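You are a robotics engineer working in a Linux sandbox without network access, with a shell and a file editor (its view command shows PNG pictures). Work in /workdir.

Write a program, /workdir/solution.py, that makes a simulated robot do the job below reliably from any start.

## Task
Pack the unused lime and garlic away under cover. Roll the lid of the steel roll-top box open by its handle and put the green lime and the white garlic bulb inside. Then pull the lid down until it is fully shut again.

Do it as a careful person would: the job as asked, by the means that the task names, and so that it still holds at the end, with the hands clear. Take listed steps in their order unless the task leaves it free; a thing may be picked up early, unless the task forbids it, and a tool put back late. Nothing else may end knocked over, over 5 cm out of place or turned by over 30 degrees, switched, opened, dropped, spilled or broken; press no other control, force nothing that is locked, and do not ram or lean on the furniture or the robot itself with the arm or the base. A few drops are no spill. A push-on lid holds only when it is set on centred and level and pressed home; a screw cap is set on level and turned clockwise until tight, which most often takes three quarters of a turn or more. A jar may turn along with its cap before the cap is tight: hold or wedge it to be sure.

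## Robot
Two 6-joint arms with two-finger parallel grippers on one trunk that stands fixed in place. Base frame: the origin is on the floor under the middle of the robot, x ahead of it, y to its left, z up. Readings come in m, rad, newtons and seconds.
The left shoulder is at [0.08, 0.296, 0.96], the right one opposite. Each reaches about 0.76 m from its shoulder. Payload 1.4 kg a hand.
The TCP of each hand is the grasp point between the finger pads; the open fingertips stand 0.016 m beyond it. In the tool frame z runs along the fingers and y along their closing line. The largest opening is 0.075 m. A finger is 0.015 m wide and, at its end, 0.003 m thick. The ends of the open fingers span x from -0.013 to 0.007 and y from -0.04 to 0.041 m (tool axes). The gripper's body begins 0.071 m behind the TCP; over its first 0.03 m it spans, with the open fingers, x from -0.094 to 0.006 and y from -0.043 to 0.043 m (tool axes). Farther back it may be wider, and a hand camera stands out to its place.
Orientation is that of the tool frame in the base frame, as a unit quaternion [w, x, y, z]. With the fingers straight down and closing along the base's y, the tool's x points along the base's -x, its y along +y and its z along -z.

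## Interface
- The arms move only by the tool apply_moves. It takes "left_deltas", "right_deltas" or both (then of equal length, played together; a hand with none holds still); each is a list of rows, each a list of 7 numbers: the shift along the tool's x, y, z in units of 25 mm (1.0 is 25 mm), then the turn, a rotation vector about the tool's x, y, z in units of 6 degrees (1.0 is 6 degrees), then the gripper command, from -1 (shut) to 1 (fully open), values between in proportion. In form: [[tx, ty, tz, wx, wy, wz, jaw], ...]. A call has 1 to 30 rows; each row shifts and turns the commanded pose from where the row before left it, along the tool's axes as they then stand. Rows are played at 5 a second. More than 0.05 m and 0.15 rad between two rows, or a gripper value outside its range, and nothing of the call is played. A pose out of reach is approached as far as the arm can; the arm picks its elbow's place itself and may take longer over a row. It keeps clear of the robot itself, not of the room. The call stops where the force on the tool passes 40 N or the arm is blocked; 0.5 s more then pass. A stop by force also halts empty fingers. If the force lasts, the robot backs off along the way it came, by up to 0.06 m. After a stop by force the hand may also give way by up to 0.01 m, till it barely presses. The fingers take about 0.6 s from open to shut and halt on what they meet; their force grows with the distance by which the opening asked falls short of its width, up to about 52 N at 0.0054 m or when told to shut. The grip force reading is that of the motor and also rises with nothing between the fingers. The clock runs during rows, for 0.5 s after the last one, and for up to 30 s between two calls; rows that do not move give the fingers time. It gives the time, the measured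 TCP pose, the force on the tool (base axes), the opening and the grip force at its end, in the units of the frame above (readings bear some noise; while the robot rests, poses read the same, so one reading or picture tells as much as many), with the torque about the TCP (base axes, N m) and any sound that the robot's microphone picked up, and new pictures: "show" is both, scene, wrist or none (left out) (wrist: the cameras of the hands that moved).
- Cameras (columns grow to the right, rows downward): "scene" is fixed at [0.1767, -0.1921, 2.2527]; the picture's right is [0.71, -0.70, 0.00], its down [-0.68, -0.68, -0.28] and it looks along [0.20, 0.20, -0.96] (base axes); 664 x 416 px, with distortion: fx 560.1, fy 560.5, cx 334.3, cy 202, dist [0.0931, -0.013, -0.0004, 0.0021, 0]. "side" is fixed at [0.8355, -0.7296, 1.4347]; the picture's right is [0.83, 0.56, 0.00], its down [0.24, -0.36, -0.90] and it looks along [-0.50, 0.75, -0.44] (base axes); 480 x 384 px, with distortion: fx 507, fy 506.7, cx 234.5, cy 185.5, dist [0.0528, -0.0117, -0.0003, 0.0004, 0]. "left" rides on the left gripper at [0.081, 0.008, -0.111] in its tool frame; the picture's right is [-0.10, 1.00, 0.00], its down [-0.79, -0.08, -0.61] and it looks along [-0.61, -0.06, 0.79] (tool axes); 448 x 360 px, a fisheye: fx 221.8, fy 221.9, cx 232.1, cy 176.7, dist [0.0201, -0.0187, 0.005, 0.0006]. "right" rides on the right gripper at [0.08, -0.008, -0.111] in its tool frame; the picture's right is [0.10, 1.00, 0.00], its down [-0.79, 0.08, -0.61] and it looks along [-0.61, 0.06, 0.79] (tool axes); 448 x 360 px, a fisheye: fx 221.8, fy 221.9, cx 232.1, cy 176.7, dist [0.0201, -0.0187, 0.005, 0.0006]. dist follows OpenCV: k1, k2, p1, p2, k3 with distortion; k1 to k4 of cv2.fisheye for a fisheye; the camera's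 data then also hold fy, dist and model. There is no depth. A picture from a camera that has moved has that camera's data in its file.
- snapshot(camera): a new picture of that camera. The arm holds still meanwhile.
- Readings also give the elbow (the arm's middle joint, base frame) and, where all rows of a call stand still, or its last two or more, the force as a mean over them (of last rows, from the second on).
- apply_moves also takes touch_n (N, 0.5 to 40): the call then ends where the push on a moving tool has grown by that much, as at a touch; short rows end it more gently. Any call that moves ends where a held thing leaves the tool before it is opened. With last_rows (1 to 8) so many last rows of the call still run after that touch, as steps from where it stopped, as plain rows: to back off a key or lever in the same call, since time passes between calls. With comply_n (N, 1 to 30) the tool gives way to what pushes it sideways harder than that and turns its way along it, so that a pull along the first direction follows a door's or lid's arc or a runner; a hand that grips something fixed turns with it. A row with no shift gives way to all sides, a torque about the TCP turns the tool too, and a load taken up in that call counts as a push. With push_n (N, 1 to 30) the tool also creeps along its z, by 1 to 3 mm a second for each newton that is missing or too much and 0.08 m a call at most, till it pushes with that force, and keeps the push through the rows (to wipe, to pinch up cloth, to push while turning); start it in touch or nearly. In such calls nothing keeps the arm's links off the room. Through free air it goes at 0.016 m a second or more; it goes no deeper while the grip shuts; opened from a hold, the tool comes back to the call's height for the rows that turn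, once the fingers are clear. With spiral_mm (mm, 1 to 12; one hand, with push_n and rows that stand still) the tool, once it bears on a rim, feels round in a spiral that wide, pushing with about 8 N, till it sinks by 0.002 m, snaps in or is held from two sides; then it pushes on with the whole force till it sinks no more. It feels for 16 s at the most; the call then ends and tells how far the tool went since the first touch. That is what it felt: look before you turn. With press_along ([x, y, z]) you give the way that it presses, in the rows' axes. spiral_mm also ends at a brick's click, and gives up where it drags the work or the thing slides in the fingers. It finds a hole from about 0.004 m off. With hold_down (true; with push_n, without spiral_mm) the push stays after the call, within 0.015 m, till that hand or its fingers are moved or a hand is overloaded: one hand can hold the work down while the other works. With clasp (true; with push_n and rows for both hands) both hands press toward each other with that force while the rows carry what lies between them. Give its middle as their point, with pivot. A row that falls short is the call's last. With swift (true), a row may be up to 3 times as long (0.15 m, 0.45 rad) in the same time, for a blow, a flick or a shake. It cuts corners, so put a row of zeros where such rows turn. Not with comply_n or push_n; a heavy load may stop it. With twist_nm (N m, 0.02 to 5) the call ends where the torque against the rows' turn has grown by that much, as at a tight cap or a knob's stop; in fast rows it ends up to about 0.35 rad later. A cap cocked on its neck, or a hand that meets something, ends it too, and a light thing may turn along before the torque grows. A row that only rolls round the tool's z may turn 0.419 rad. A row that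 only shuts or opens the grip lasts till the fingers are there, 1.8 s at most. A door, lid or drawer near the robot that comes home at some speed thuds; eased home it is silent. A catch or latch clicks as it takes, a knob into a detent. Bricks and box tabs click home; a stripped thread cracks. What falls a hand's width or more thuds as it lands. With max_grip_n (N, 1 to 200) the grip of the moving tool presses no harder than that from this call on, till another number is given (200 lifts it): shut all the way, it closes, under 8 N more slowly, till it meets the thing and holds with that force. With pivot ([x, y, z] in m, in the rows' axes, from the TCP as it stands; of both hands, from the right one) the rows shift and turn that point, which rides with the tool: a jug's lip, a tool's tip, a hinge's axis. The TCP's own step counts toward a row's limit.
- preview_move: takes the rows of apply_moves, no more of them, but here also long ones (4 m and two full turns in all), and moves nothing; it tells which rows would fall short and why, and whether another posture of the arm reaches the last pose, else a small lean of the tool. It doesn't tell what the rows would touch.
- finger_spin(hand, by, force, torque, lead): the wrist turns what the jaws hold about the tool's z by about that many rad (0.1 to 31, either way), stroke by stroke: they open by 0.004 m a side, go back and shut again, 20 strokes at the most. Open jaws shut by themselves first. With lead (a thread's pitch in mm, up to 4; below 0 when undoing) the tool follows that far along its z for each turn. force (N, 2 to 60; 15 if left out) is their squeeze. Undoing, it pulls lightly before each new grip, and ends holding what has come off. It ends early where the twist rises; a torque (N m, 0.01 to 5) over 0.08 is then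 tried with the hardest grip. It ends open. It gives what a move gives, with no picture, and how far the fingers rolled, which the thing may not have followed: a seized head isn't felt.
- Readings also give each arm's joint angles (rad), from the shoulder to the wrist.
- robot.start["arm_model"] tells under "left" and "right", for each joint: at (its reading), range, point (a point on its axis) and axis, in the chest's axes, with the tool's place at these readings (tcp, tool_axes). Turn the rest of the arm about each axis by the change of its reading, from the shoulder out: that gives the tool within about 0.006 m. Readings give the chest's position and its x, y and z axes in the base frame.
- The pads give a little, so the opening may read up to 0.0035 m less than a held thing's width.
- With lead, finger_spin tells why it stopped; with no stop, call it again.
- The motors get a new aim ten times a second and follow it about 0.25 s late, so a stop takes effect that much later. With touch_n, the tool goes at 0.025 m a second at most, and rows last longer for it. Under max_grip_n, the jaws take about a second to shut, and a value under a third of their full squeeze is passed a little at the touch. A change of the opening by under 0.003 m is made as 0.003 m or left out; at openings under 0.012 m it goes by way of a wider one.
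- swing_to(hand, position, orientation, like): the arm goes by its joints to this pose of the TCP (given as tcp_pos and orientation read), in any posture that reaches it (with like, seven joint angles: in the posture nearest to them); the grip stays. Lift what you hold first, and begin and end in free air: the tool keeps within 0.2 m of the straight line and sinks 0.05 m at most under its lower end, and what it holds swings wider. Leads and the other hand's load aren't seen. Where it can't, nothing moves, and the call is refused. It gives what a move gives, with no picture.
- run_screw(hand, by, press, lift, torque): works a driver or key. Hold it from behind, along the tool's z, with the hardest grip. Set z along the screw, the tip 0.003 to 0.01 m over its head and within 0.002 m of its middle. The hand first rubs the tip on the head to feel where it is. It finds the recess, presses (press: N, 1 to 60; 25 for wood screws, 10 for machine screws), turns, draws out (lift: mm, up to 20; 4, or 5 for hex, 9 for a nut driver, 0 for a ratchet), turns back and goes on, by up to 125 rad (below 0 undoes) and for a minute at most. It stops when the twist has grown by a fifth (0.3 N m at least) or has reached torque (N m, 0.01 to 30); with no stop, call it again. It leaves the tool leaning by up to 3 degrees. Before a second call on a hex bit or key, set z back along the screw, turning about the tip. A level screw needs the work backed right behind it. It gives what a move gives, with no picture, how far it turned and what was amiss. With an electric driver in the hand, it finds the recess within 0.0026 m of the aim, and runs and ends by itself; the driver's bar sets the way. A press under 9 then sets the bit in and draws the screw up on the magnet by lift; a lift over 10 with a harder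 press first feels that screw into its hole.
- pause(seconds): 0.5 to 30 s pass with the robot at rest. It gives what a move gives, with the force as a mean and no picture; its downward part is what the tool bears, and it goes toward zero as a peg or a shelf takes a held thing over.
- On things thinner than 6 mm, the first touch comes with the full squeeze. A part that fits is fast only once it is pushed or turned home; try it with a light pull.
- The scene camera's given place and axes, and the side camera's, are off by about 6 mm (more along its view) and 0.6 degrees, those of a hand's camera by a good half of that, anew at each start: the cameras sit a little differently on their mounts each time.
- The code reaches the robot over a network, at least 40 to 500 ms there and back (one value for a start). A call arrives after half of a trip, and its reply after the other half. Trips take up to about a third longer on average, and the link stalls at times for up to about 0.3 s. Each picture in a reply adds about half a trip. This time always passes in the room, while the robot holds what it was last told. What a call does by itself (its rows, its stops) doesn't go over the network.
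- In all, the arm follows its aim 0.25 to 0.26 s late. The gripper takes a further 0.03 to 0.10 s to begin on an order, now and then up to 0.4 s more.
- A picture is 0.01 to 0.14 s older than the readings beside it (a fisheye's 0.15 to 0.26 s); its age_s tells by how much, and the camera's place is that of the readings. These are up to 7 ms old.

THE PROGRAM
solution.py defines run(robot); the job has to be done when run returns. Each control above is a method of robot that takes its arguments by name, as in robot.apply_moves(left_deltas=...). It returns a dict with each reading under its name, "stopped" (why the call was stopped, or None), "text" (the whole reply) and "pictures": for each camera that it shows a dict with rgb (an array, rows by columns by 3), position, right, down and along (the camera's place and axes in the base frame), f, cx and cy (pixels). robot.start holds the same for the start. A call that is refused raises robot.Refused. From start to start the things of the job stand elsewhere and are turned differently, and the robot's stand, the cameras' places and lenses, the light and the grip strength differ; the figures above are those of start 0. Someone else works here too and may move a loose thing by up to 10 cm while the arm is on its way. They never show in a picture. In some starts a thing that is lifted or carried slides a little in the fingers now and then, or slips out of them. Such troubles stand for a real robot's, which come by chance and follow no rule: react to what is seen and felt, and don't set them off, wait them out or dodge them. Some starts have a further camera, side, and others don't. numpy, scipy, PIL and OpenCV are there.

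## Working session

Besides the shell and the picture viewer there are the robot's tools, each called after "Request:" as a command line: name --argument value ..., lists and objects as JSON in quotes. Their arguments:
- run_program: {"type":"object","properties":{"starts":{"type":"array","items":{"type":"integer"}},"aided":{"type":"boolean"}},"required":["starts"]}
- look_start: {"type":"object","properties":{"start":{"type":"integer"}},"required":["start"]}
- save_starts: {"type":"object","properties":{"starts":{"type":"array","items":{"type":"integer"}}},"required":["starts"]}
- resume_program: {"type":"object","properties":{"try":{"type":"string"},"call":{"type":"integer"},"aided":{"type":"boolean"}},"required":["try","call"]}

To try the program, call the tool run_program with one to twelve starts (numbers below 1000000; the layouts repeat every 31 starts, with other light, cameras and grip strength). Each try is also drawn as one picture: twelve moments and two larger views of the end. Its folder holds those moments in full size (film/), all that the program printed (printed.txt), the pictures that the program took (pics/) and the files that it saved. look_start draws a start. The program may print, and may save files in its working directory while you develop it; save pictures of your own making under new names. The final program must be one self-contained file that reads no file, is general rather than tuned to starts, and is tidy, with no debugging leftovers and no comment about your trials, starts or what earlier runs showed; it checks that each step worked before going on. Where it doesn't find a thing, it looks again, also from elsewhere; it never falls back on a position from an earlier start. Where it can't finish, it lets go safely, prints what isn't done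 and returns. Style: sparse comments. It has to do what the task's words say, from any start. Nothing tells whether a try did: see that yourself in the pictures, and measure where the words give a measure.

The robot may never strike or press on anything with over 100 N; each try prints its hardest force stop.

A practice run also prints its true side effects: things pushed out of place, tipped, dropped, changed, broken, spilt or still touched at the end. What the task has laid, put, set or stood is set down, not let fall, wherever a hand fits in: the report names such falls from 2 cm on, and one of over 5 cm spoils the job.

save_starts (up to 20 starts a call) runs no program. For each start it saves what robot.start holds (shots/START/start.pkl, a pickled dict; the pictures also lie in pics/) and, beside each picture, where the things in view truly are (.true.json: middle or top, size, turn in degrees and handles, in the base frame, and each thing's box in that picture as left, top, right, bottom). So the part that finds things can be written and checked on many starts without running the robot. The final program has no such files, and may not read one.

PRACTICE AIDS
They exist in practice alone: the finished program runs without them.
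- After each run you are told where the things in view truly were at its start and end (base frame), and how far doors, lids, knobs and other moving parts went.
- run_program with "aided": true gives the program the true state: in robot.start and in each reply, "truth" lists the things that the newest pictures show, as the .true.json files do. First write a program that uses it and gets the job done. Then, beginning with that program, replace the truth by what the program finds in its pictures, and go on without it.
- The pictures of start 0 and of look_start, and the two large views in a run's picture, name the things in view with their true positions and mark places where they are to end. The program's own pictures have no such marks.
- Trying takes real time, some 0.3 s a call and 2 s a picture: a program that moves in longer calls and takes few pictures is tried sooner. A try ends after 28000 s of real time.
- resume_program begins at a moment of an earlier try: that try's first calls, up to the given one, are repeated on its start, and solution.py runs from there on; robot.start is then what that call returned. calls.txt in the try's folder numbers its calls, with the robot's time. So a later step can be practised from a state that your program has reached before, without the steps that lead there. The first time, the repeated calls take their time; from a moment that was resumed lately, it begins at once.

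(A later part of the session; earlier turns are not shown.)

Request:
run_program --starts '[200,201,202,203,204,205,206,207,208,209,210,211]'

```text
start 200: the program ran to its end; ended at 242 s after 140 calls; force stops 0; side effects: none; picture: runs/025_start200/film.png
truly, at the start (base frame, m): steel roll-top box lid middle [0.565, -0.017, 1.026], turned to -0.0 degrees (shut 0.0, open 78.0); lime middle [0.446, 0.166, 0.933], turned 59.0 degrees; garlic bulb middle [0.414, -0.143, 0.936], turned 152.0 degrees; prep bowl middle [0.475, -0.37, 0.944], turned 90.0 degrees; teaspoon middle [0.595, -0.35, 0.917], turned 94.0 degrees; left pantry cupboard door middle [0.395, 0.273, 0.51], turned to 0.0 degrees (shut 0.0, open 108.0); kitchen roll middle [0.65, 0.37, 1.025], turned 90.0 degrees; right pantry cupboard door middle [0.395, -0.071, 0.51], turned to 0.0 degrees (shut 0.0, open 108.0); top utensil unit drawer middle [0.591, -0.548, 0.779], slid to 0.0 (shut 0.0, open 0.47); steel roll-top box middle [0.631, -0.017, 1.002], turned -90.0 degrees
truly, at the end (base frame, m): steel roll-top box lid middle [0.572, -0.015, 1.026], turned to -0.0 degrees (shut 0.0, open 78.0); lime middle [0.586, 0.05, 0.943], turned 74.0 degrees; bread bin top [0.647, -0.017, 0.92], turned -91.0 degrees; garlic bulb middle [0.598, -0.085, 0.946], turned 126.0 degrees; prep bowl middle [0.475, -0.37, 0.944], turned 90.0 degrees; chopping board leaf middle [0.468, -0.669, 0.919], turned to -0.0 degrees (shut 180.0, open 0.0); teaspoon middle [0.595, -0.35, 0.917], turned 94.0 degrees; kitchen roll middle [0.65, 0.37, 1.025], turned 90.0 degrees; top utensil unit drawer middle [0.591, -0.548, 0.779], slid to 0.0 (shut 0.0, open 0.47)
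truly, parts that move: steel roll-top box lid turns from 0 (shut) to 78 (open) degrees: -0 at the start, -0 to 63.2 on the way, -0 at the end; left pantry cupboard door turns from 0 (shut) to 108 (open) degrees: 0 at the start, 0 to 0 on the way, 0 at the end; right pantry cupboard door turns from 0 (shut) to 108 (open) degrees: 0 at the start, 0 to 0 on the way, 0 at the end; top utensil unit drawer slides from 0 (shut) to 470 (open) mm: 0 at the start, 0 to 0 on the way, 0 at the end; chopping board leaf turns from 180 (shut) to 0 (open) degrees: -0 at the start, -0 to -0 on the way, -0 at the end
The lime and the garlic are in the box and its lid is shut.

start 201: the program ran to its end; ended at 235 s after 134 calls; force stops 0; side effects: none; picture: runs/025_start201/film.png
truly, at the start (base frame, m): steel roll-top box lid middle [0.515, 0.022, 1.026], turned to -0.0 degrees (shut 0.0, open 78.0); lime middle [0.377, 0.158, 0.933], turned -23.0 degrees; garlic bulb middle [0.352, -0.169, 0.936], turned 10.0 degrees; prep bowl middle [0.425, -0.37, 0.944], turned 90.0 degrees; chopping board leaf middle [0.418, -0.669, 0.919], turned to -0.0 degrees (shut 180.0, open 0.0); kitchen roll middle [0.6, 0.37, 1.025], turned 90.0 degrees; teaspoon middle [0.545, -0.35, 0.917], turned 94.0 degrees; top utensil unit drawer middle [0.541, -0.548, 0.779], slid to 0.0 (shut 0.0, open 0.47); steel roll-top box middle [0.581, 0.022, 1.002], turned -90.0 degrees; folding chopping board middle [0.594, -0.667, 0.919], turned 90.0 degrees
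truly, at the end (base frame, m): steel roll-top box lid middle [0.518, 0.022, 1.026], turned to -0.0 degrees (shut 0.0, open 78.0); lime middle [0.537, 0.104, 0.943], turned -4.0 degrees; garlic bulb middle [0.542, -0.054, 0.946], turned -15.0 degrees; prep bowl middle [0.425, -0.37, 0.944], turned 90.0 degrees; chopping board leaf middle [0.418, -0.669, 0.919], turned to -0.0 degrees (shut 180.0, open 0.0); teaspoon middle [0.545, -0.35, 0.917], turned 94.0 degrees; kitchen roll middle [0.6, 0.37, 1.025], turned 90.0 degrees; top utensil unit drawer middle [0.541, -0.548, 0.779], slid to 0.0 (shut 0.0, open 0.47); folding chopping board middle [0.594, -0.667, 0.919], turned 90.0 degrees
truly, parts that move: steel roll-top box lid turns from 0 (shut) to 78 (open) degrees: -0 at the start, -0 to 63.3 on the way, -0 at the end; chopping board leaf turns from 180 (shut) to 0 (open) degrees: -0 at the start, -0 to -0 on the way, -0 at the end; top utensil unit drawer slides from 0 (shut) to 470 (open) mm: 0 at the start, 0 to 0 on the way, 0 at the end; right pantry cupboard door turns from 0 (shut) to 108 (open) degrees: 0 at the start, 0 to 0 on the way, 0 at the end; salt mill head turns from 0 (shut) to 360 (open) degrees: 0 at the start, 0 to 0 on the way, 0 at the end; left pantry cupboard door turns from 0 (shut) to 108 (open) degrees: 0 at the start, 0 to 0 on the way, 0 at the end
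The lime and the garlic are in the box and its lid is shut.

start 202: the program ran to its end; ended at 254 s after 144 calls; force stops 0; side effects: none; picture: runs/025_start202/film.png
truly, at the start (base frame, m): steel roll-top box lid middle [0.565, -0.057, 1.026], turned to -0.0 degrees (shut 0.0, open 78.0); lime middle [0.519, 0.186, 0.933], turned -108.0 degrees; garlic bulb middle [0.384, -0.182, 0.936], turned 51.0 degrees; prep bowl middle [0.475, -0.37, 0.944], turned 90.0 degrees; teaspoon middle [0.595, -0.35, 0.917], turned 94.0 degrees; chopping board leaf middle [0.468, -0.669, 0.919], turned to -0.0 degrees (shut 180.0, open 0.0); top utensil unit drawer middle [0.591, -0.548, 0.779], slid to 0.0 (shut 0.0, open 0.47); left pantry cupboard door middle [0.395, 0.273, 0.51], turned to 0.0 degrees (shut 0.0, open 108.0); kitchen roll middle [0.65, 0.37, 1.025], turned 90.0 degrees; second utensil unit drawer middle [0.591, -0.548, 0.635], slid to 0.0 (shut 0.0, open 0.47)
truly, at the end (base frame, m): steel roll-top box lid middle [0.569, -0.056, 1.026], turned to -0.0 degrees (shut 0.0, open 78.0); lime middle [0.59, 0.003, 0.943], turned -37.0 degrees; bread bin top [0.645, -0.058, 0.92], turned -91.0 degrees; garlic bulb middle [0.599, -0.122, 0.946], turned 29.0 degrees; prep bowl middle [0.475, -0.37, 0.944], turned 90.0 degrees; chopping board leaf middle [0.468, -0.669, 0.919], turned to -0.0 degrees (shut 180.0, open 0.0); teaspoon middle [0.595, -0.35, 0.917], turned 94.0 degrees; kitchen roll middle [0.65, 0.37, 1.025], turned 90.0 degrees; top utensil unit drawer middle [0.591, -0.548, 0.779], slid to 0.0 (shut 0.0, open 0.47)
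truly, parts that move: steel roll-top box lid turns from 0 (shut) to 78 (open) degrees: -0 at the start, -0 to 63.5 on the way, -0 at the end; chopping board leaf turns from 180 (shut) to 0 (open) degrees: -0 at the start, -0 to -0 on the way, -0 at the end; top utensil unit drawer slides from 0 (shut) to 470 (open) mm: 0 at the start, 0 to 0 on the way, 0 at the end; left pantry cupboard door turns from 0 (shut) to 108 (open) degrees: 0 at the start, 0 to 0 on the way, 0 at the end; second utensil unit drawer slides from 0 (shut) to 470 (open) mm: 0 at the start, 0 to 0 on the way, 0 at the end; right pantry cupboard door turns from 0 (shut) to 108 (open) degrees: 0 at the start, 0 to 0 on the way, 0 at the end
The lime and the garlic are in the box and its lid is shut.

start 203: the program ran to its end; ended at 273 s after 139 calls; force stops 0; side effects: none; picture: runs/025_start203/film.png
truly, at the start (base frame, m): steel roll-top box lid middle [0.565, -0.033, 1.026], turned to -0.0 degrees (shut 0.0, open 78.0); lime middle [0.406, 0.127, 0.933], turned 38.0 degrees; garlic bulb middle [0.397, -0.167, 0.936], turned 65.0 degrees; prep bowl middle [0.475, -0.37, 0.944], turned 90.0 degrees; teaspoon middle [0.595, -0.35, 0.917], turned 94.0 degrees; chopping board leaf middle [0.468, -0.669, 0.919], turned to -0.0 degrees (shut 180.0, open 0.0); top utensil unit drawer middle [0.591, -0.548, 0.779], slid to 0.0 (shut 0.0, open 0.47); left pantry cupboard door middle [0.395, 0.273, 0.51], turned to 0.0 degrees (shut 0.0, open 108.0); kitchen roll middle [0.65, 0.37, 1.025], turned 90.0 degrees; second utensil unit drawer middle [0.591, -0.548, 0.635], slid to 0.0 (shut 0.0, open 0.47)
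truly, at the end (base frame, m): steel roll-top box lid middle [0.569, -0.031, 1.026], turned to -0.0 degrees (shut 0.0, open 78.0); lime middle [0.59, 0.039, 0.943], turned -16.0 degrees; garlic bulb middle [0.588, -0.105, 0.946], turned 43.0 degrees; prep bowl middle [0.475, -0.37, 0.944], turned 90.0 degrees; chopping board leaf middle [0.468, -0.669, 0.919], turned to -0.0 degrees (shut 180.0, open 0.0); teaspoon middle [0.595, -0.35, 0.917], turned 94.0 degrees; kitchen roll middle [0.65, 0.37, 1.025], turned 90.0 degrees; top utensil unit drawer middle [0.591, -0.548, 0.779], slid to 0.0 (shut 0.0, open 0.47)
truly, parts that move: steel roll-top box lid turns from 0 (shut) to 78 (open) degrees: -0 at the start, -0 to 63.2 on the way, -0 at the end; chopping board leaf turns from 180 (shut) to 0 (open) degrees: -0 at the start, -0 to -0 on the way, -0 at the end; top utensil unit drawer slides from 0 (shut) to 470 (open) mm: 0 at the start, 0 to 0 on the way, 0 at the end; left pantry cupboard door turns from 0 (shut) to 108 (open) degrees: 0 at the start, 0 to 0 on the way, 0 at the end; second utensil unit drawer slides from 0 (shut) to 470 (open) mm: 0 at the start, 0 to 0 on the way, 0 at the end; right pantry cupboard door turns from 0 (shut) to 108 (open) degrees: 0 at the start, 0 to 0 on the way, 0 at the end
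The lime and the garlic are in the box and its lid is shut.

start 204: the program ran to its end; ended at 287 s after 143 calls; force stops 0; side effects: none; picture: runs/025_start204/film.png
truly, at the start (base frame, m): steel roll-top box lid middle [0.565, -0.033, 1.026], turned to -0.0 degrees (shut 0.0, open 78.0); lime middle [0.432, 0.178, 0.933], turned 89.0 degrees; bread bin top [0.64, -0.033, 0.92], turned -90.0 degrees; garlic bulb middle [0.425, -0.242, 0.936], turned 7.0 degrees; prep bowl middle [0.475, -0.37, 0.944], turned 90.0 degrees; teaspoon middle [0.595, -0.35, 0.917], turned 94.0 degrees; left pantry cupboard door middle [0.395, 0.273, 0.51], turned to 0.0 degrees (shut 0.0, open 108.0); kitchen roll middle [0.65, 0.37, 1.025], turned 90.0 degrees; right pantry cupboard door middle [0.395, -0.071, 0.51], turned to 0.0 degrees (shut 0.0, open 108.0); steel roll-top box middle [0.631, -0.033, 1.002], turned -90.0 degrees; top utensil unit drawer middle [0.591, -0.548, 0.779], slid to 0.0 (shut 0.0, open 0.47)
truly, at the end (base frame, m): steel roll-top box lid middle [0.574, -0.031, 1.026], turned to -0.0 degrees (shut 0.0, open 78.0); lime middle [0.596, 0.041, 0.943], turned 112.0 degrees; bread bin top [0.649, -0.033, 0.92], turned -92.0 degrees; garlic bulb middle [0.592, -0.103, 0.946], turned 35.0 degrees; prep bowl middle [0.475, -0.37, 0.944], turned 90.0 degrees; chopping board leaf middle [0.468, -0.669, 0.919], turned to -0.0 degrees (shut 180.0, open 0.0); teaspoon middle [0.595, -0.35, 0.917], turned 94.0 degrees; kitchen roll middle [0.65, 0.37, 1.025], turned 90.0 degrees; top utensil unit drawer middle [0.591, -0.548, 0.779], slid to 0.0 (shut 0.0, open 0.47)
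truly, parts that move: steel roll-top box lid turns from 0 (shut) to 78 (open) degrees: -0 at the start, -0 to 63.5 on the way, -0 at the end; left pantry cupboard door turns from 0 (shut) to 108 (open) degrees: 0 at the start, 0 to 0 on the way, 0 at the end; right pantry cupboard door turns from 0 (shut) to 108 (open) degrees: 0 at the start, 0 to 0 on the way, 0 at the end; top utensil unit drawer slides from 0 (shut) to 470 (open) mm: 0 at the start, 0 to 0 on the way, 0 at the end; chopping board leaf turns from 180 (shut) to 0 (open) degrees: -0 at the start, -0 to -0 on the way, -0 at the end
The lime and the garlic are in the box and its lid is shut.

start 205: the program ran to its end; ended at 242 s after 142 calls; force stops 0; side effects: none; picture: runs/025_start205/film.png
truly, at the start (base frame, m): steel roll-top box lid middle [0.565, -0.036, 1.026], turned to -0.0 degrees (shut 0.0, open 78.0); lime middle [0.432, 0.102, 0.933], turned -167.0 degrees; garlic bulb middle [0.389, -0.105, 0.936], turned 32.0 degrees; prep bowl middle [0.475, -0.37, 0.944], turned 90.0 degrees; teaspoon middle [0.595, -0.35, 0.917], turned 94.0 degrees; left pantry cupboard door middle [0.395, 0.273, 0.51], turned to 0.0 degrees (shut 0.0, open 108.0); kitchen roll middle [0.65, 0.37, 1.025], turned 90.0 degrees; right pantry cupboard door middle [0.395, -0.071, 0.51], turned to 0.0 degrees (shut 0.0, open 108.0); steel roll-top box middle [0.631, -0.036, 1.002], turned -90.0 degrees; top utensil unit drawer middle [0.591, -0.548, 0.779], slid to 0.0 (shut 0.0, open 0.47)
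truly, at the end (base frame, m): steel roll-top box lid middle [0.571, -0.035, 1.026], turned to -0.0 degrees (shut 0.0, open 78.0); lime middle [0.596, 0.032, 0.943], turned -140.0 degrees; bread bin top [0.646, -0.037, 0.92], turned -91.0 degrees; garlic bulb middle [0.597, -0.108, 0.946], turned 2.0 degrees; prep bowl middle [0.475, -0.37, 0.944], turned 90.0 degrees; chopping board leaf middle [0.468, -0.669, 0.919], turned to -0.0 degrees (shut 180.0, open 0.0); teaspoon middle [0.595, -0.35, 0.917], turned 94.0 degrees; kitchen roll middle [0.65, 0.37, 1.025], turned 90.0 degrees
truly, parts that move: steel roll-top box lid turns from 0 (shut) to 78 (open) degrees: -0 at the start, -0 to 63.1 on the way, -0 at the end; left pantry cupboard door turns from 0 (shut) to 108 (open) degrees: 0 at the start, 0 to 0 on the way, 0 at the end; right pantry cupboard door turns from 0 (shut) to 108 (open) degrees: 0 at the start, 0 to 0 on the way, 0 at the end; top utensil unit drawer slides from 0 (shut) to 470 (open) mm: 0 at the start, 0 to 0 on the way, 0 at the end; chopping board leaf turns from 180 (shut) to 0 (open) degrees: -0 at the start, -0 to -0 on the way, -0 at the end
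The lime and the garlic are in the box and its lid is shut.

start 206: the program ran to its end; ended at 249 s after 140 calls; force stops 0; side effects: none; picture: runs/025_start206/film.png
truly, at the start (base frame, m): steel roll-top box lid middle [0.565, -0.018, 1.026], turned to -0.0 degrees (shut 0.0, open 78.0); lime middle [0.431, 0.092, 0.933], turned 54.0 degrees; garlic bulb middle [0.378, -0.16, 0.936], turned -62.0 degrees; prep bowl middle [0.475, -0.42, 0.944], turned 90.0 degrees; teaspoon middle [0.595, -0.4, 0.917], turned 94.0 degrees; chopping board leaf middle [0.468, -0.719, 0.919], turned to -0.0 degrees (shut 180.0, open 0.0); top utensil unit drawer middle [0.591, -0.598, 0.779], slid to 0.0 (shut 0.0, open 0.47); kitchen roll middle [0.65, 0.32, 1.025], turned 90.0 degrees; left pantry cupboard door middle [0.395, 0.223, 0.51], turned to 0.0 degrees (shut 0.0, open 108.0); second utensil unit drawer middle [0.591, -0.598, 0.635], slid to 0.0 (shut 0.0, open 0.47)
truly, at the end (base frame, m): steel roll-top box lid middle [0.57, -0.017, 1.026], turned to -0.0 degrees (shut 0.0, open 78.0); lime middle [0.592, 0.03, 0.943], turned 4.0 degrees; garlic bulb middle [0.598, -0.089, 0.946], turned -88.0 degrees; prep bowl middle [0.475, -0.42, 0.944], turned 90.0 degrees; chopping board leaf middle [0.468, -0.719, 0.919], turned to -0.0 degrees (shut 180.0, open 0.0); teaspoon middle [0.595, -0.4, 0.917], turned 94.0 degrees; kitchen roll middle [0.65, 0.32, 1.025], turned 90.0 degrees
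truly, parts that move: steel roll-top box lid turns from 0 (shut) to 78 (open) degrees: -0 at the start, -0 to 63.4 on the way, -0 at the end; chopping board leaf turns from 180 (shut) to 0 (open) degrees: -0 at the start, -0 to -0 on the way, -0 at the end; top utensil unit drawer slides from 0 (shut) to 470 (open) mm: 0 at the start, 0 to 0 on the way, 0 at the end; left pantry cupboard door turns from 0 (shut) to 108 (open) degrees: 0 at the start, 0 to 0 on the way, 0 at the end; second utensil unit drawer slides from 0 (shut) to 470 (open) mm: 0 at the start, 0 to 0 on the way, 0 at the end; right pantry cupboard door turns from 0 (shut) to 108 (open) degrees: 0 at the start, 0 to 0 on the way, 0 at the end
The lime and the garlic are in the box and its lid is shut.

start 207: the program ran to its end; ended at 259 s after 138 calls; force stops 0; side effects: none; picture: runs/025_start207/film.png
truly, at the start (base frame, m): steel roll-top box lid middle [0.515, -0.098, 1.026], turned to -0.0 degrees (shut 0.0, open 78.0); lime middle [0.403, 0.094, 0.933], turned 175.0 degrees; garlic bulb middle [0.331, -0.263, 0.936], turned -79.0 degrees; prep bowl middle [0.425, -0.42, 0.944], turned 90.0 degrees; kitchen roll middle [0.6, 0.32, 1.025], turned 90.0 degrees; teaspoon middle [0.545, -0.4, 0.917], turned 94.0 degrees; chopping board leaf middle [0.418, -0.719, 0.919], turned to -0.0 degrees (shut 180.0, open 0.0); top utensil unit drawer middle [0.541, -0.598, 0.779], slid to 0.0 (shut 0.0, open 0.47)
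truly, at the end (base frame, m): steel roll-top box lid middle [0.522, -0.097, 1.026], turned to -0.0 degrees (shut 0.0, open 78.0); lime middle [0.536, -0.028, 0.943], turned -159.0 degrees; bread bin top [0.598, -0.098, 0.92], turned -91.0 degrees; garlic bulb middle [0.546, -0.174, 0.946], turned -86.0 degrees; prep bowl middle [0.425, -0.42, 0.944], turned 90.0 degrees; teaspoon middle [0.545, -0.4, 0.917], turned 94.0 degrees; chopping board leaf middle [0.418, -0.719, 0.919], turned to -0.0 degrees (shut 180.0, open 0.0); kitchen roll middle [0.6, 0.32, 1.025], turned 90.0 degrees; top utensil unit drawer middle [0.541, -0.598, 0.779], slid to 0.0 (shut 0.0, open 0.47); folding chopping board middle [0.594, -0.717, 0.919], turned 90.0 degrees
truly, parts that move: steel roll-top box lid turns from 0 (shut) to 78 (open) degrees: -0 at the start, -0 to 63.2 on the way, -0 at the end; chopping board leaf turns from 180 (shut) to 0 (open) degrees: -0 at the start, -0 to -0 on the way, -0 at the end; top utensil unit drawer slides from 0 (shut) to 470 (open) mm: 0 at the start, 0 to 0 on the way, 0 at the end; right pantry cupboard door turns from 0 (shut) to 108 (open) degrees: 0 at the start, 0 to 0 on the way, 0 at the end; left pantry cupboard door turns from 0 (shut) to 108 (open) degrees: 0 at the start, 0 to 0 on the way, 0 at the end
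The lime and the garlic are in the box and its lid is shut.

start 208: the program ran to its end; ended at 282 s after 144 calls; force stops 0; side effects: none; picture: runs/025_start208/film.png
truly, at the start (base frame, m): steel roll-top box lid middle [0.515, -0.055, 1.026], turned to -0.0 degrees (shut 0.0, open 78.0); lime middle [0.433, 0.205, 0.933], turned -153.0 degrees; garlic bulb middle [0.398, -0.113, 0.936], turned 177.0 degrees; prep bowl middle [0.425, -0.37, 0.944], turned 90.0 degrees; chopping board leaf middle [0.418, -0.669, 0.919], turned to -0.0 degrees (shut 180.0, open 0.0); kitchen roll middle [0.6, 0.37, 1.025], turned 90.0 degrees; teaspoon middle [0.545, -0.35, 0.917], turned 94.0 degrees; top utensil unit drawer middle [0.541, -0.548, 0.779], slid to 0.0 (shut 0.0, open 0.47); folding chopping board middle [0.594, -0.667, 0.919], turned 90.0 degrees
truly, at the end (base frame, m): steel roll-top box lid middle [0.522, -0.054, 1.026], turned to -0.0 degrees (shut 0.0, open 78.0); lime middle [0.546, 0.014, 0.943], turned -147.0 degrees; bread bin top [0.598, -0.056, 0.92], turned -91.0 degrees; garlic bulb middle [0.551, -0.123, 0.946], turned 146.0 degrees; prep bowl middle [0.425, -0.37, 0.944], turned 90.0 degrees; chopping board leaf middle [0.418, -0.669, 0.919], turned to -0.0 degrees (shut 180.0, open 0.0); teaspoon middle [0.545, -0.35, 0.917], turned 94.0 degrees; kitchen roll middle [0.6, 0.37, 1.025], turned 90.0 degrees; top utensil unit drawer middle [0.541, -0.548, 0.779], slid to 0.0 (shut 0.0, open 0.47); folding chopping board middle [0.594, -0.667, 0.919], turned 90.0 degrees
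truly, parts that move: steel roll-top box lid turns from 0 (shut) to 78 (open) degrees: -0 at the start, -0 to 64.8 on the way, -0 at the end; chopping board leaf turns from 180 (shut) to 0 (open) degrees: -0 at the start, -0 to -0 on the way, -0 at the end; top utensil unit drawer slides from 0 (shut) to 470 (open) mm: 0 at the start, 0 to 0 on the way, 0 at the end; right pantry cupboard door turns from 0 (shut) to 108 (open) degrees: 0 at the start, 0 to 0 on the way, 0 at the end; left pantry cupboard door turns from 0 (shut) to 108 (open) degrees: 0 at the start, 0 to 0 on the way, 0 at the end
The lime and the garlic are in the box and its lid is shut.

start 209: the program ran to its end; ended at 301 s after 139 calls; force stops 0; side effects: none; picture: runs/025_start209/film.png
truly, at the start (base frame, m): steel roll-top box lid middle [0.565, 0.045, 1.026], turned to -0.0 degrees (shut 0.0, open 78.0); lime middle [0.382, 0.189, 0.933], turned 162.0 degrees; garlic bulb middle [0.428, -0.048, 0.936], turned -81.0 degrees; prep bowl middle [0.475, -0.27, 0.944], turned 90.0 degrees; teaspoon middle [0.595, -0.25, 0.917], turned 94.0 degrees; chopping board leaf middle [0.468, -0.569, 0.919], turned to -0.0 degrees (shut 180.0, open 0.0); top utensil unit drawer middle [0.591, -0.448, 0.779], slid to 0.0 (shut 0.0, open 0.47); left pantry cupboard door middle [0.395, 0.373, 0.51], turned to 0.0 degrees (shut 0.0, open 108.0); kitchen roll middle [0.65, 0.47, 1.025], turned 90.0 degrees; second utensil unit drawer middle [0.591, -0.448, 0.635], slid to 0.0 (shut 0.0, open 0.47)
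truly, at the end (base frame, m): steel roll-top box lid middle [0.573, 0.045, 1.026], turned to -0.0 degrees (shut 0.0, open 78.0); lime middle [0.598, 0.112, 0.943], turned 179.0 degrees; garlic bulb middle [0.6, -0.024, 0.946], turned -121.0 degrees; chopping board leaf middle [0.468, -0.569, 0.919], turned to -0.0 degrees (shut 180.0, open 0.0); prep bowl middle [0.475, -0.27, 0.944], turned 90.0 degrees; kitchen roll middle [0.65, 0.47, 1.025], turned 90.0 degrees; folding chopping board middle [0.644, -0.567, 0.919], turned 90.0 degrees; teaspoon middle [0.595, -0.25, 0.917], turned 94.0 degrees; top utensil unit drawer middle [0.591, -0.448, 0.779], slid to 0.0 (shut 0.0, open 0.47)
truly, parts that move: steel roll-top box lid turns from 0 (shut) to 78 (open) degrees: -0 at the start, -0 to 63.6 on the way, -0 at the end; chopping board leaf turns from 180 (shut) to 0 (open) degrees: -0 at the start, -0 to -0 on the way, -0 at the end; top utensil unit drawer slides from 0 (shut) to 470 (open) mm: 0 at the start, 0 to 0 on the way, 0 at the end; left pantry cupboard door turns from 0 (shut) to 108 (open) degrees: 0 at the start, 0 to 0 on the way, 0 at the end; second utensil unit drawer slides from 0 (shut) to 470 (open) mm: 0 at the start, 0 to 0 on the way, 0 at the end; right pantry cupboard door turns from 0 (shut) to 108 (open) degrees: 0 at the start, 0 to 0 on the way, 0 at the end
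The lime and the garlic are in the box and its lid is shut.

start 210: the program ran to its end; ended at 312 s after 140 calls; force stops 0; side effects: none; picture: runs/025_start210/film.png
truly, at the start (base frame, m): steel roll-top box lid middle [0.515, -0.073, 1.026], turned to -0.0 degrees (shut 0.0, open 78.0); lime middle [0.334, 0.168, 0.933], turned 115.0 degrees; garlic bulb middle [0.371, -0.205, 0.936], turned 155.0 degrees; prep bowl middle [0.425, -0.37, 0.944], turned 90.0 degrees; chopping board leaf middle [0.418, -0.669, 0.919], turned to -0.0 degrees (shut 180.0, open 0.0); kitchen roll middle [0.6, 0.37, 1.025], turned 90.0 degrees; teaspoon middle [0.545, -0.35, 0.917], turned 94.0 degrees; top utensil unit drawer middle [0.541, -0.548, 0.779], slid to 0.0 (shut 0.0, open 0.47); folding chopping board middle [0.594, -0.667, 0.919], turned 90.0 degrees
truly, at the end (base frame, m): steel roll-top box lid middle [0.519, -0.072, 1.026], turned to -0.0 degrees (shut 0.0, open 78.0); lime middle [0.544, -0.004, 0.943], turned 150.0 degrees; bread bin top [0.595, -0.074, 0.92], turned -91.0 degrees; garlic bulb middle [0.549, -0.141, 0.946], turned 137.0 degrees; prep bowl middle [0.425, -0.37, 0.944], turned 90.0 degrees; chopping board leaf middle [0.418, -0.669, 0.919], turned to -0.0 degrees (shut 180.0, open 0.0); teaspoon middle [0.545, -0.35, 0.917], turned 94.0 degrees; kitchen roll middle [0.6, 0.37, 1.025], turned 90.0 degrees; top utensil unit drawer middle [0.541, -0.548, 0.779], slid to 0.0 (shut 0.0, open 0.47); folding chopping board middle [0.594, -0.667, 0.919], turned 90.0 degrees
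truly, parts that move: steel roll-top box lid turns from 0 (shut) to 78 (open) degrees: -0 at the start, -0 to 63.3 on the way, -0 at the end; chopping board leaf turns from 180 (shut) to 0 (open) degrees: -0 at the start, -0 to -0 on the way, -0 at the end; top utensil unit drawer slides from 0 (shut) to 470 (open) mm: 0 at the start, 0 to 0 on the way, 0 at the end; right pantry cupboard door turns from 0 (shut) to 108 (open) degrees: 0 at the start, 0 to 0 on the way, 0 at the end; left pantry cupboard door turns from 0 (shut) to 108 (open) degrees: 0 at the start, 0 to 0 on the way, 0 at the end
The lime and the garlic are in the box and its lid is shut.

start 211: the program ran to its end; ended at 265 s after 148 calls; force stops 0; side effects: none; picture: runs/025_start211/film.png
truly, at the start (base frame, m): steel roll-top box lid middle [0.515, 0.072, 1.026], turned to -0.0 degrees (shut 0.0, open 78.0); lime middle [0.355, 0.208, 0.933], turned -40.0 degrees; garlic bulb middle [0.378, -0.146, 0.936], turned -19.0 degrees; prep bowl middle [0.425, -0.32, 0.944], turned 90.0 degrees; chopping board leaf middle [0.418, -0.619, 0.919], turned to -0.0 degrees (shut 180.0, open 0.0); kitchen roll middle [0.6, 0.42, 1.025], turned 90.0 degrees; teaspoon middle [0.545, -0.3, 0.917], turned 94.0 degrees; steel roll-top box middle [0.581, 0.072, 1.002], turned -90.0 degrees; top utensil unit drawer middle [0.541, -0.498, 0.779], slid to 0.0 (shut 0.0, open 0.47); folding chopping board middle [0.594, -0.617, 0.919], turned 90.0 degrees
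truly, at the end (base frame, m): steel roll-top box lid middle [0.52, 0.073, 1.026], turned to -0.0 degrees (shut 0.0, open 78.0); lime middle [0.562, 0.137, 0.943], turned -24.0 degrees; garlic bulb middle [0.562, 0.004, 0.946], turned -48.0 degrees; prep bowl middle [0.425, -0.32, 0.944], turned 90.0 degrees; chopping board leaf middle [0.418, -0.619, 0.919], turned to -0.0 degrees (shut 180.0, open 0.0); kitchen roll middle [0.6, 0.42, 1.025], turned 90.0 degrees; teaspoon middle [0.545, -0.3, 0.917], turned 94.0 degrees; top utensil unit drawer middle [0.541, -0.498, 0.779], slid to 0.0 (shut 0.0, open 0.47); folding chopping board middle [0.594, -0.617, 0.919], turned 90.0 degrees
truly, parts that move: steel roll-top box lid turns from 0 (shut) to 78 (open) degrees: -0 at the start, -0 to 71.2 on the way, -0 at the end; chopping board leaf turns from 180 (shut) to 0 (open) degrees: -0 at the start, -0 to -0 on the way, -0 at the end; top utensil unit drawer slides from 0 (shut) to 470 (open) mm: 0 at the start, 0 to 0 on the way, 0 at the end; left pantry cupboard door turns from 0 (shut) to 108 (open) degrees: 0 at the start, 0 to 0 on the way, 0 at the end; right pantry cupboard door turns from 0 (shut) to 108 (open) degrees: 0 at the start, 0 to 0 on the way, 0 at the end; salt mill head turns from 0 (shut) to 360 (open) degrees: 0 at the start, 0 to 0 on the way, 0 at the end
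The lime and the garlic are in the box and its lid is shut.
```

View /workdir/runs/025_start211/film.png

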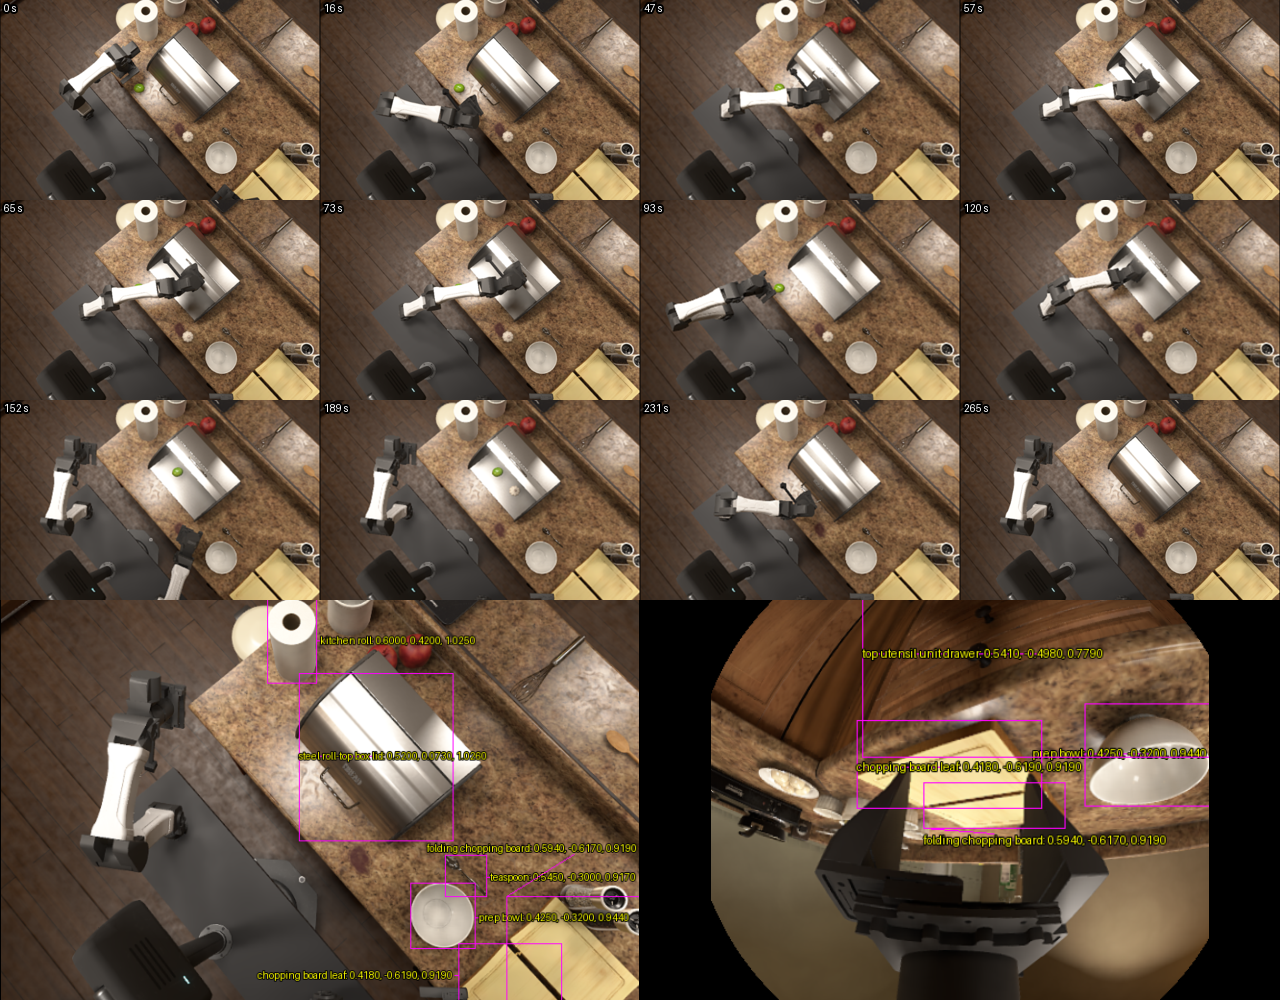

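View /workdir/runs/025_start204/film.png

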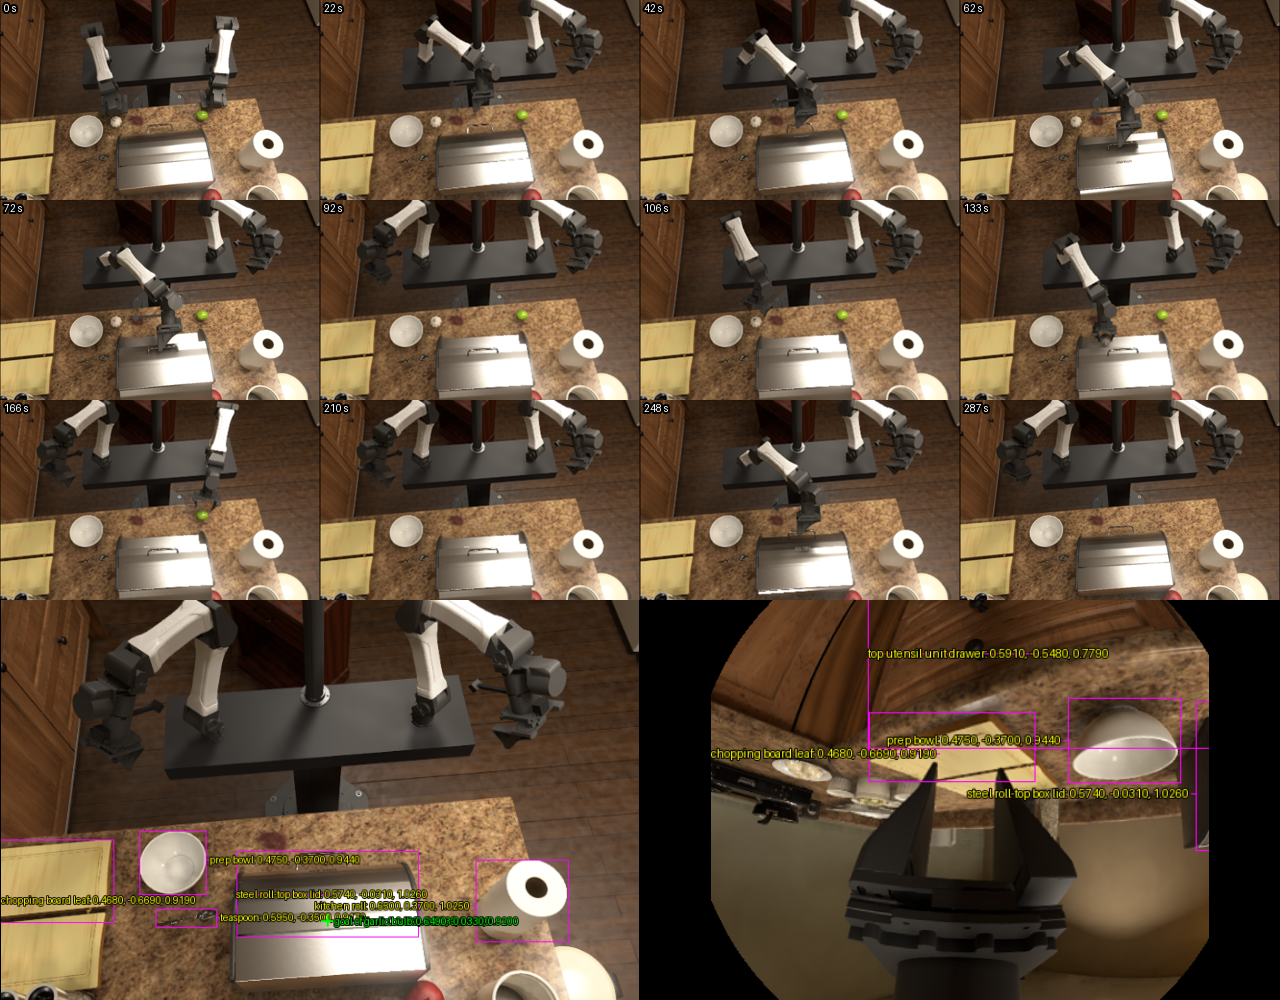

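```bash
cd /workdir; ls runs/025_start211 runs/025_start211/film; ls runs/025_start211/pics | wc -l; cat runs/025_start211/printed.txt; head -50 runs/025_start211/calls.txt
```

```text
runs/025_start211:
calls.txt
film
film.png
pics
printed.txt
solution.py

runs/025_start211/film:
00_0s.png
01_16s.png
02_47s.png
03_57s.png
04_65s.png
05_73s.png
06_93s.png
07_120s.png
08_152s.png
09_189s.png
10_231s.png
11_265s.png
84
The lime and the garlic are in the box and its lid is shut.
1 3.4 s apply_moves
2 6.7 s apply_moves
3 6.9 s snapshot
4 15.3 s apply_moves
5 15.5 s snapshot
6 16.0 s snapshot
7 18.6 s apply_moves
8 19.9 s apply_moves
9 20.1 s snapshot
10 21.7 s apply_moves
11 22.9 s apply_moves
12 24.6 s apply_moves
13 25.9 s apply_moves
14 29.2 s apply_moves
15 31.6 s apply_moves
16 33.3 s apply_moves
17 35.0 s apply_moves
18 35.1 s snapshot
19 37.3 s apply_moves
20 39.0 s apply_moves
21 39.2 s snapshot
22 41.2 s apply_moves
23 43.1 s apply_moves
24 43.2 s snapshot
25 45.5 s apply_moves
26 47.3 s apply_moves
27 47.5 s snapshot
28 49.5 s apply_moves
29 51.2 s apply_moves
30 51.3 s snapshot
31 53.1 s apply_moves
32 53.3 s snapshot
33 55.1 s apply_moves
34 55.2 s snapshot
35 57.1 s apply_moves
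36 57.3 s snapshot
37 59.1 s apply_moves
38 59.3 s snapshot
39 61.1 s apply_moves
40 61.3 s snapshot
41 63.1 s apply_moves
42 63.2 s snapshot
43 65.0 s apply_moves
44 65.2 s snapshot
45 67.1 s apply_moves
46 67.2 s snapshot
47 68.8 s apply_moves
48 69.0 s snapshot
49 70.7 s apply_moves
50 70.8 s snapshot
```

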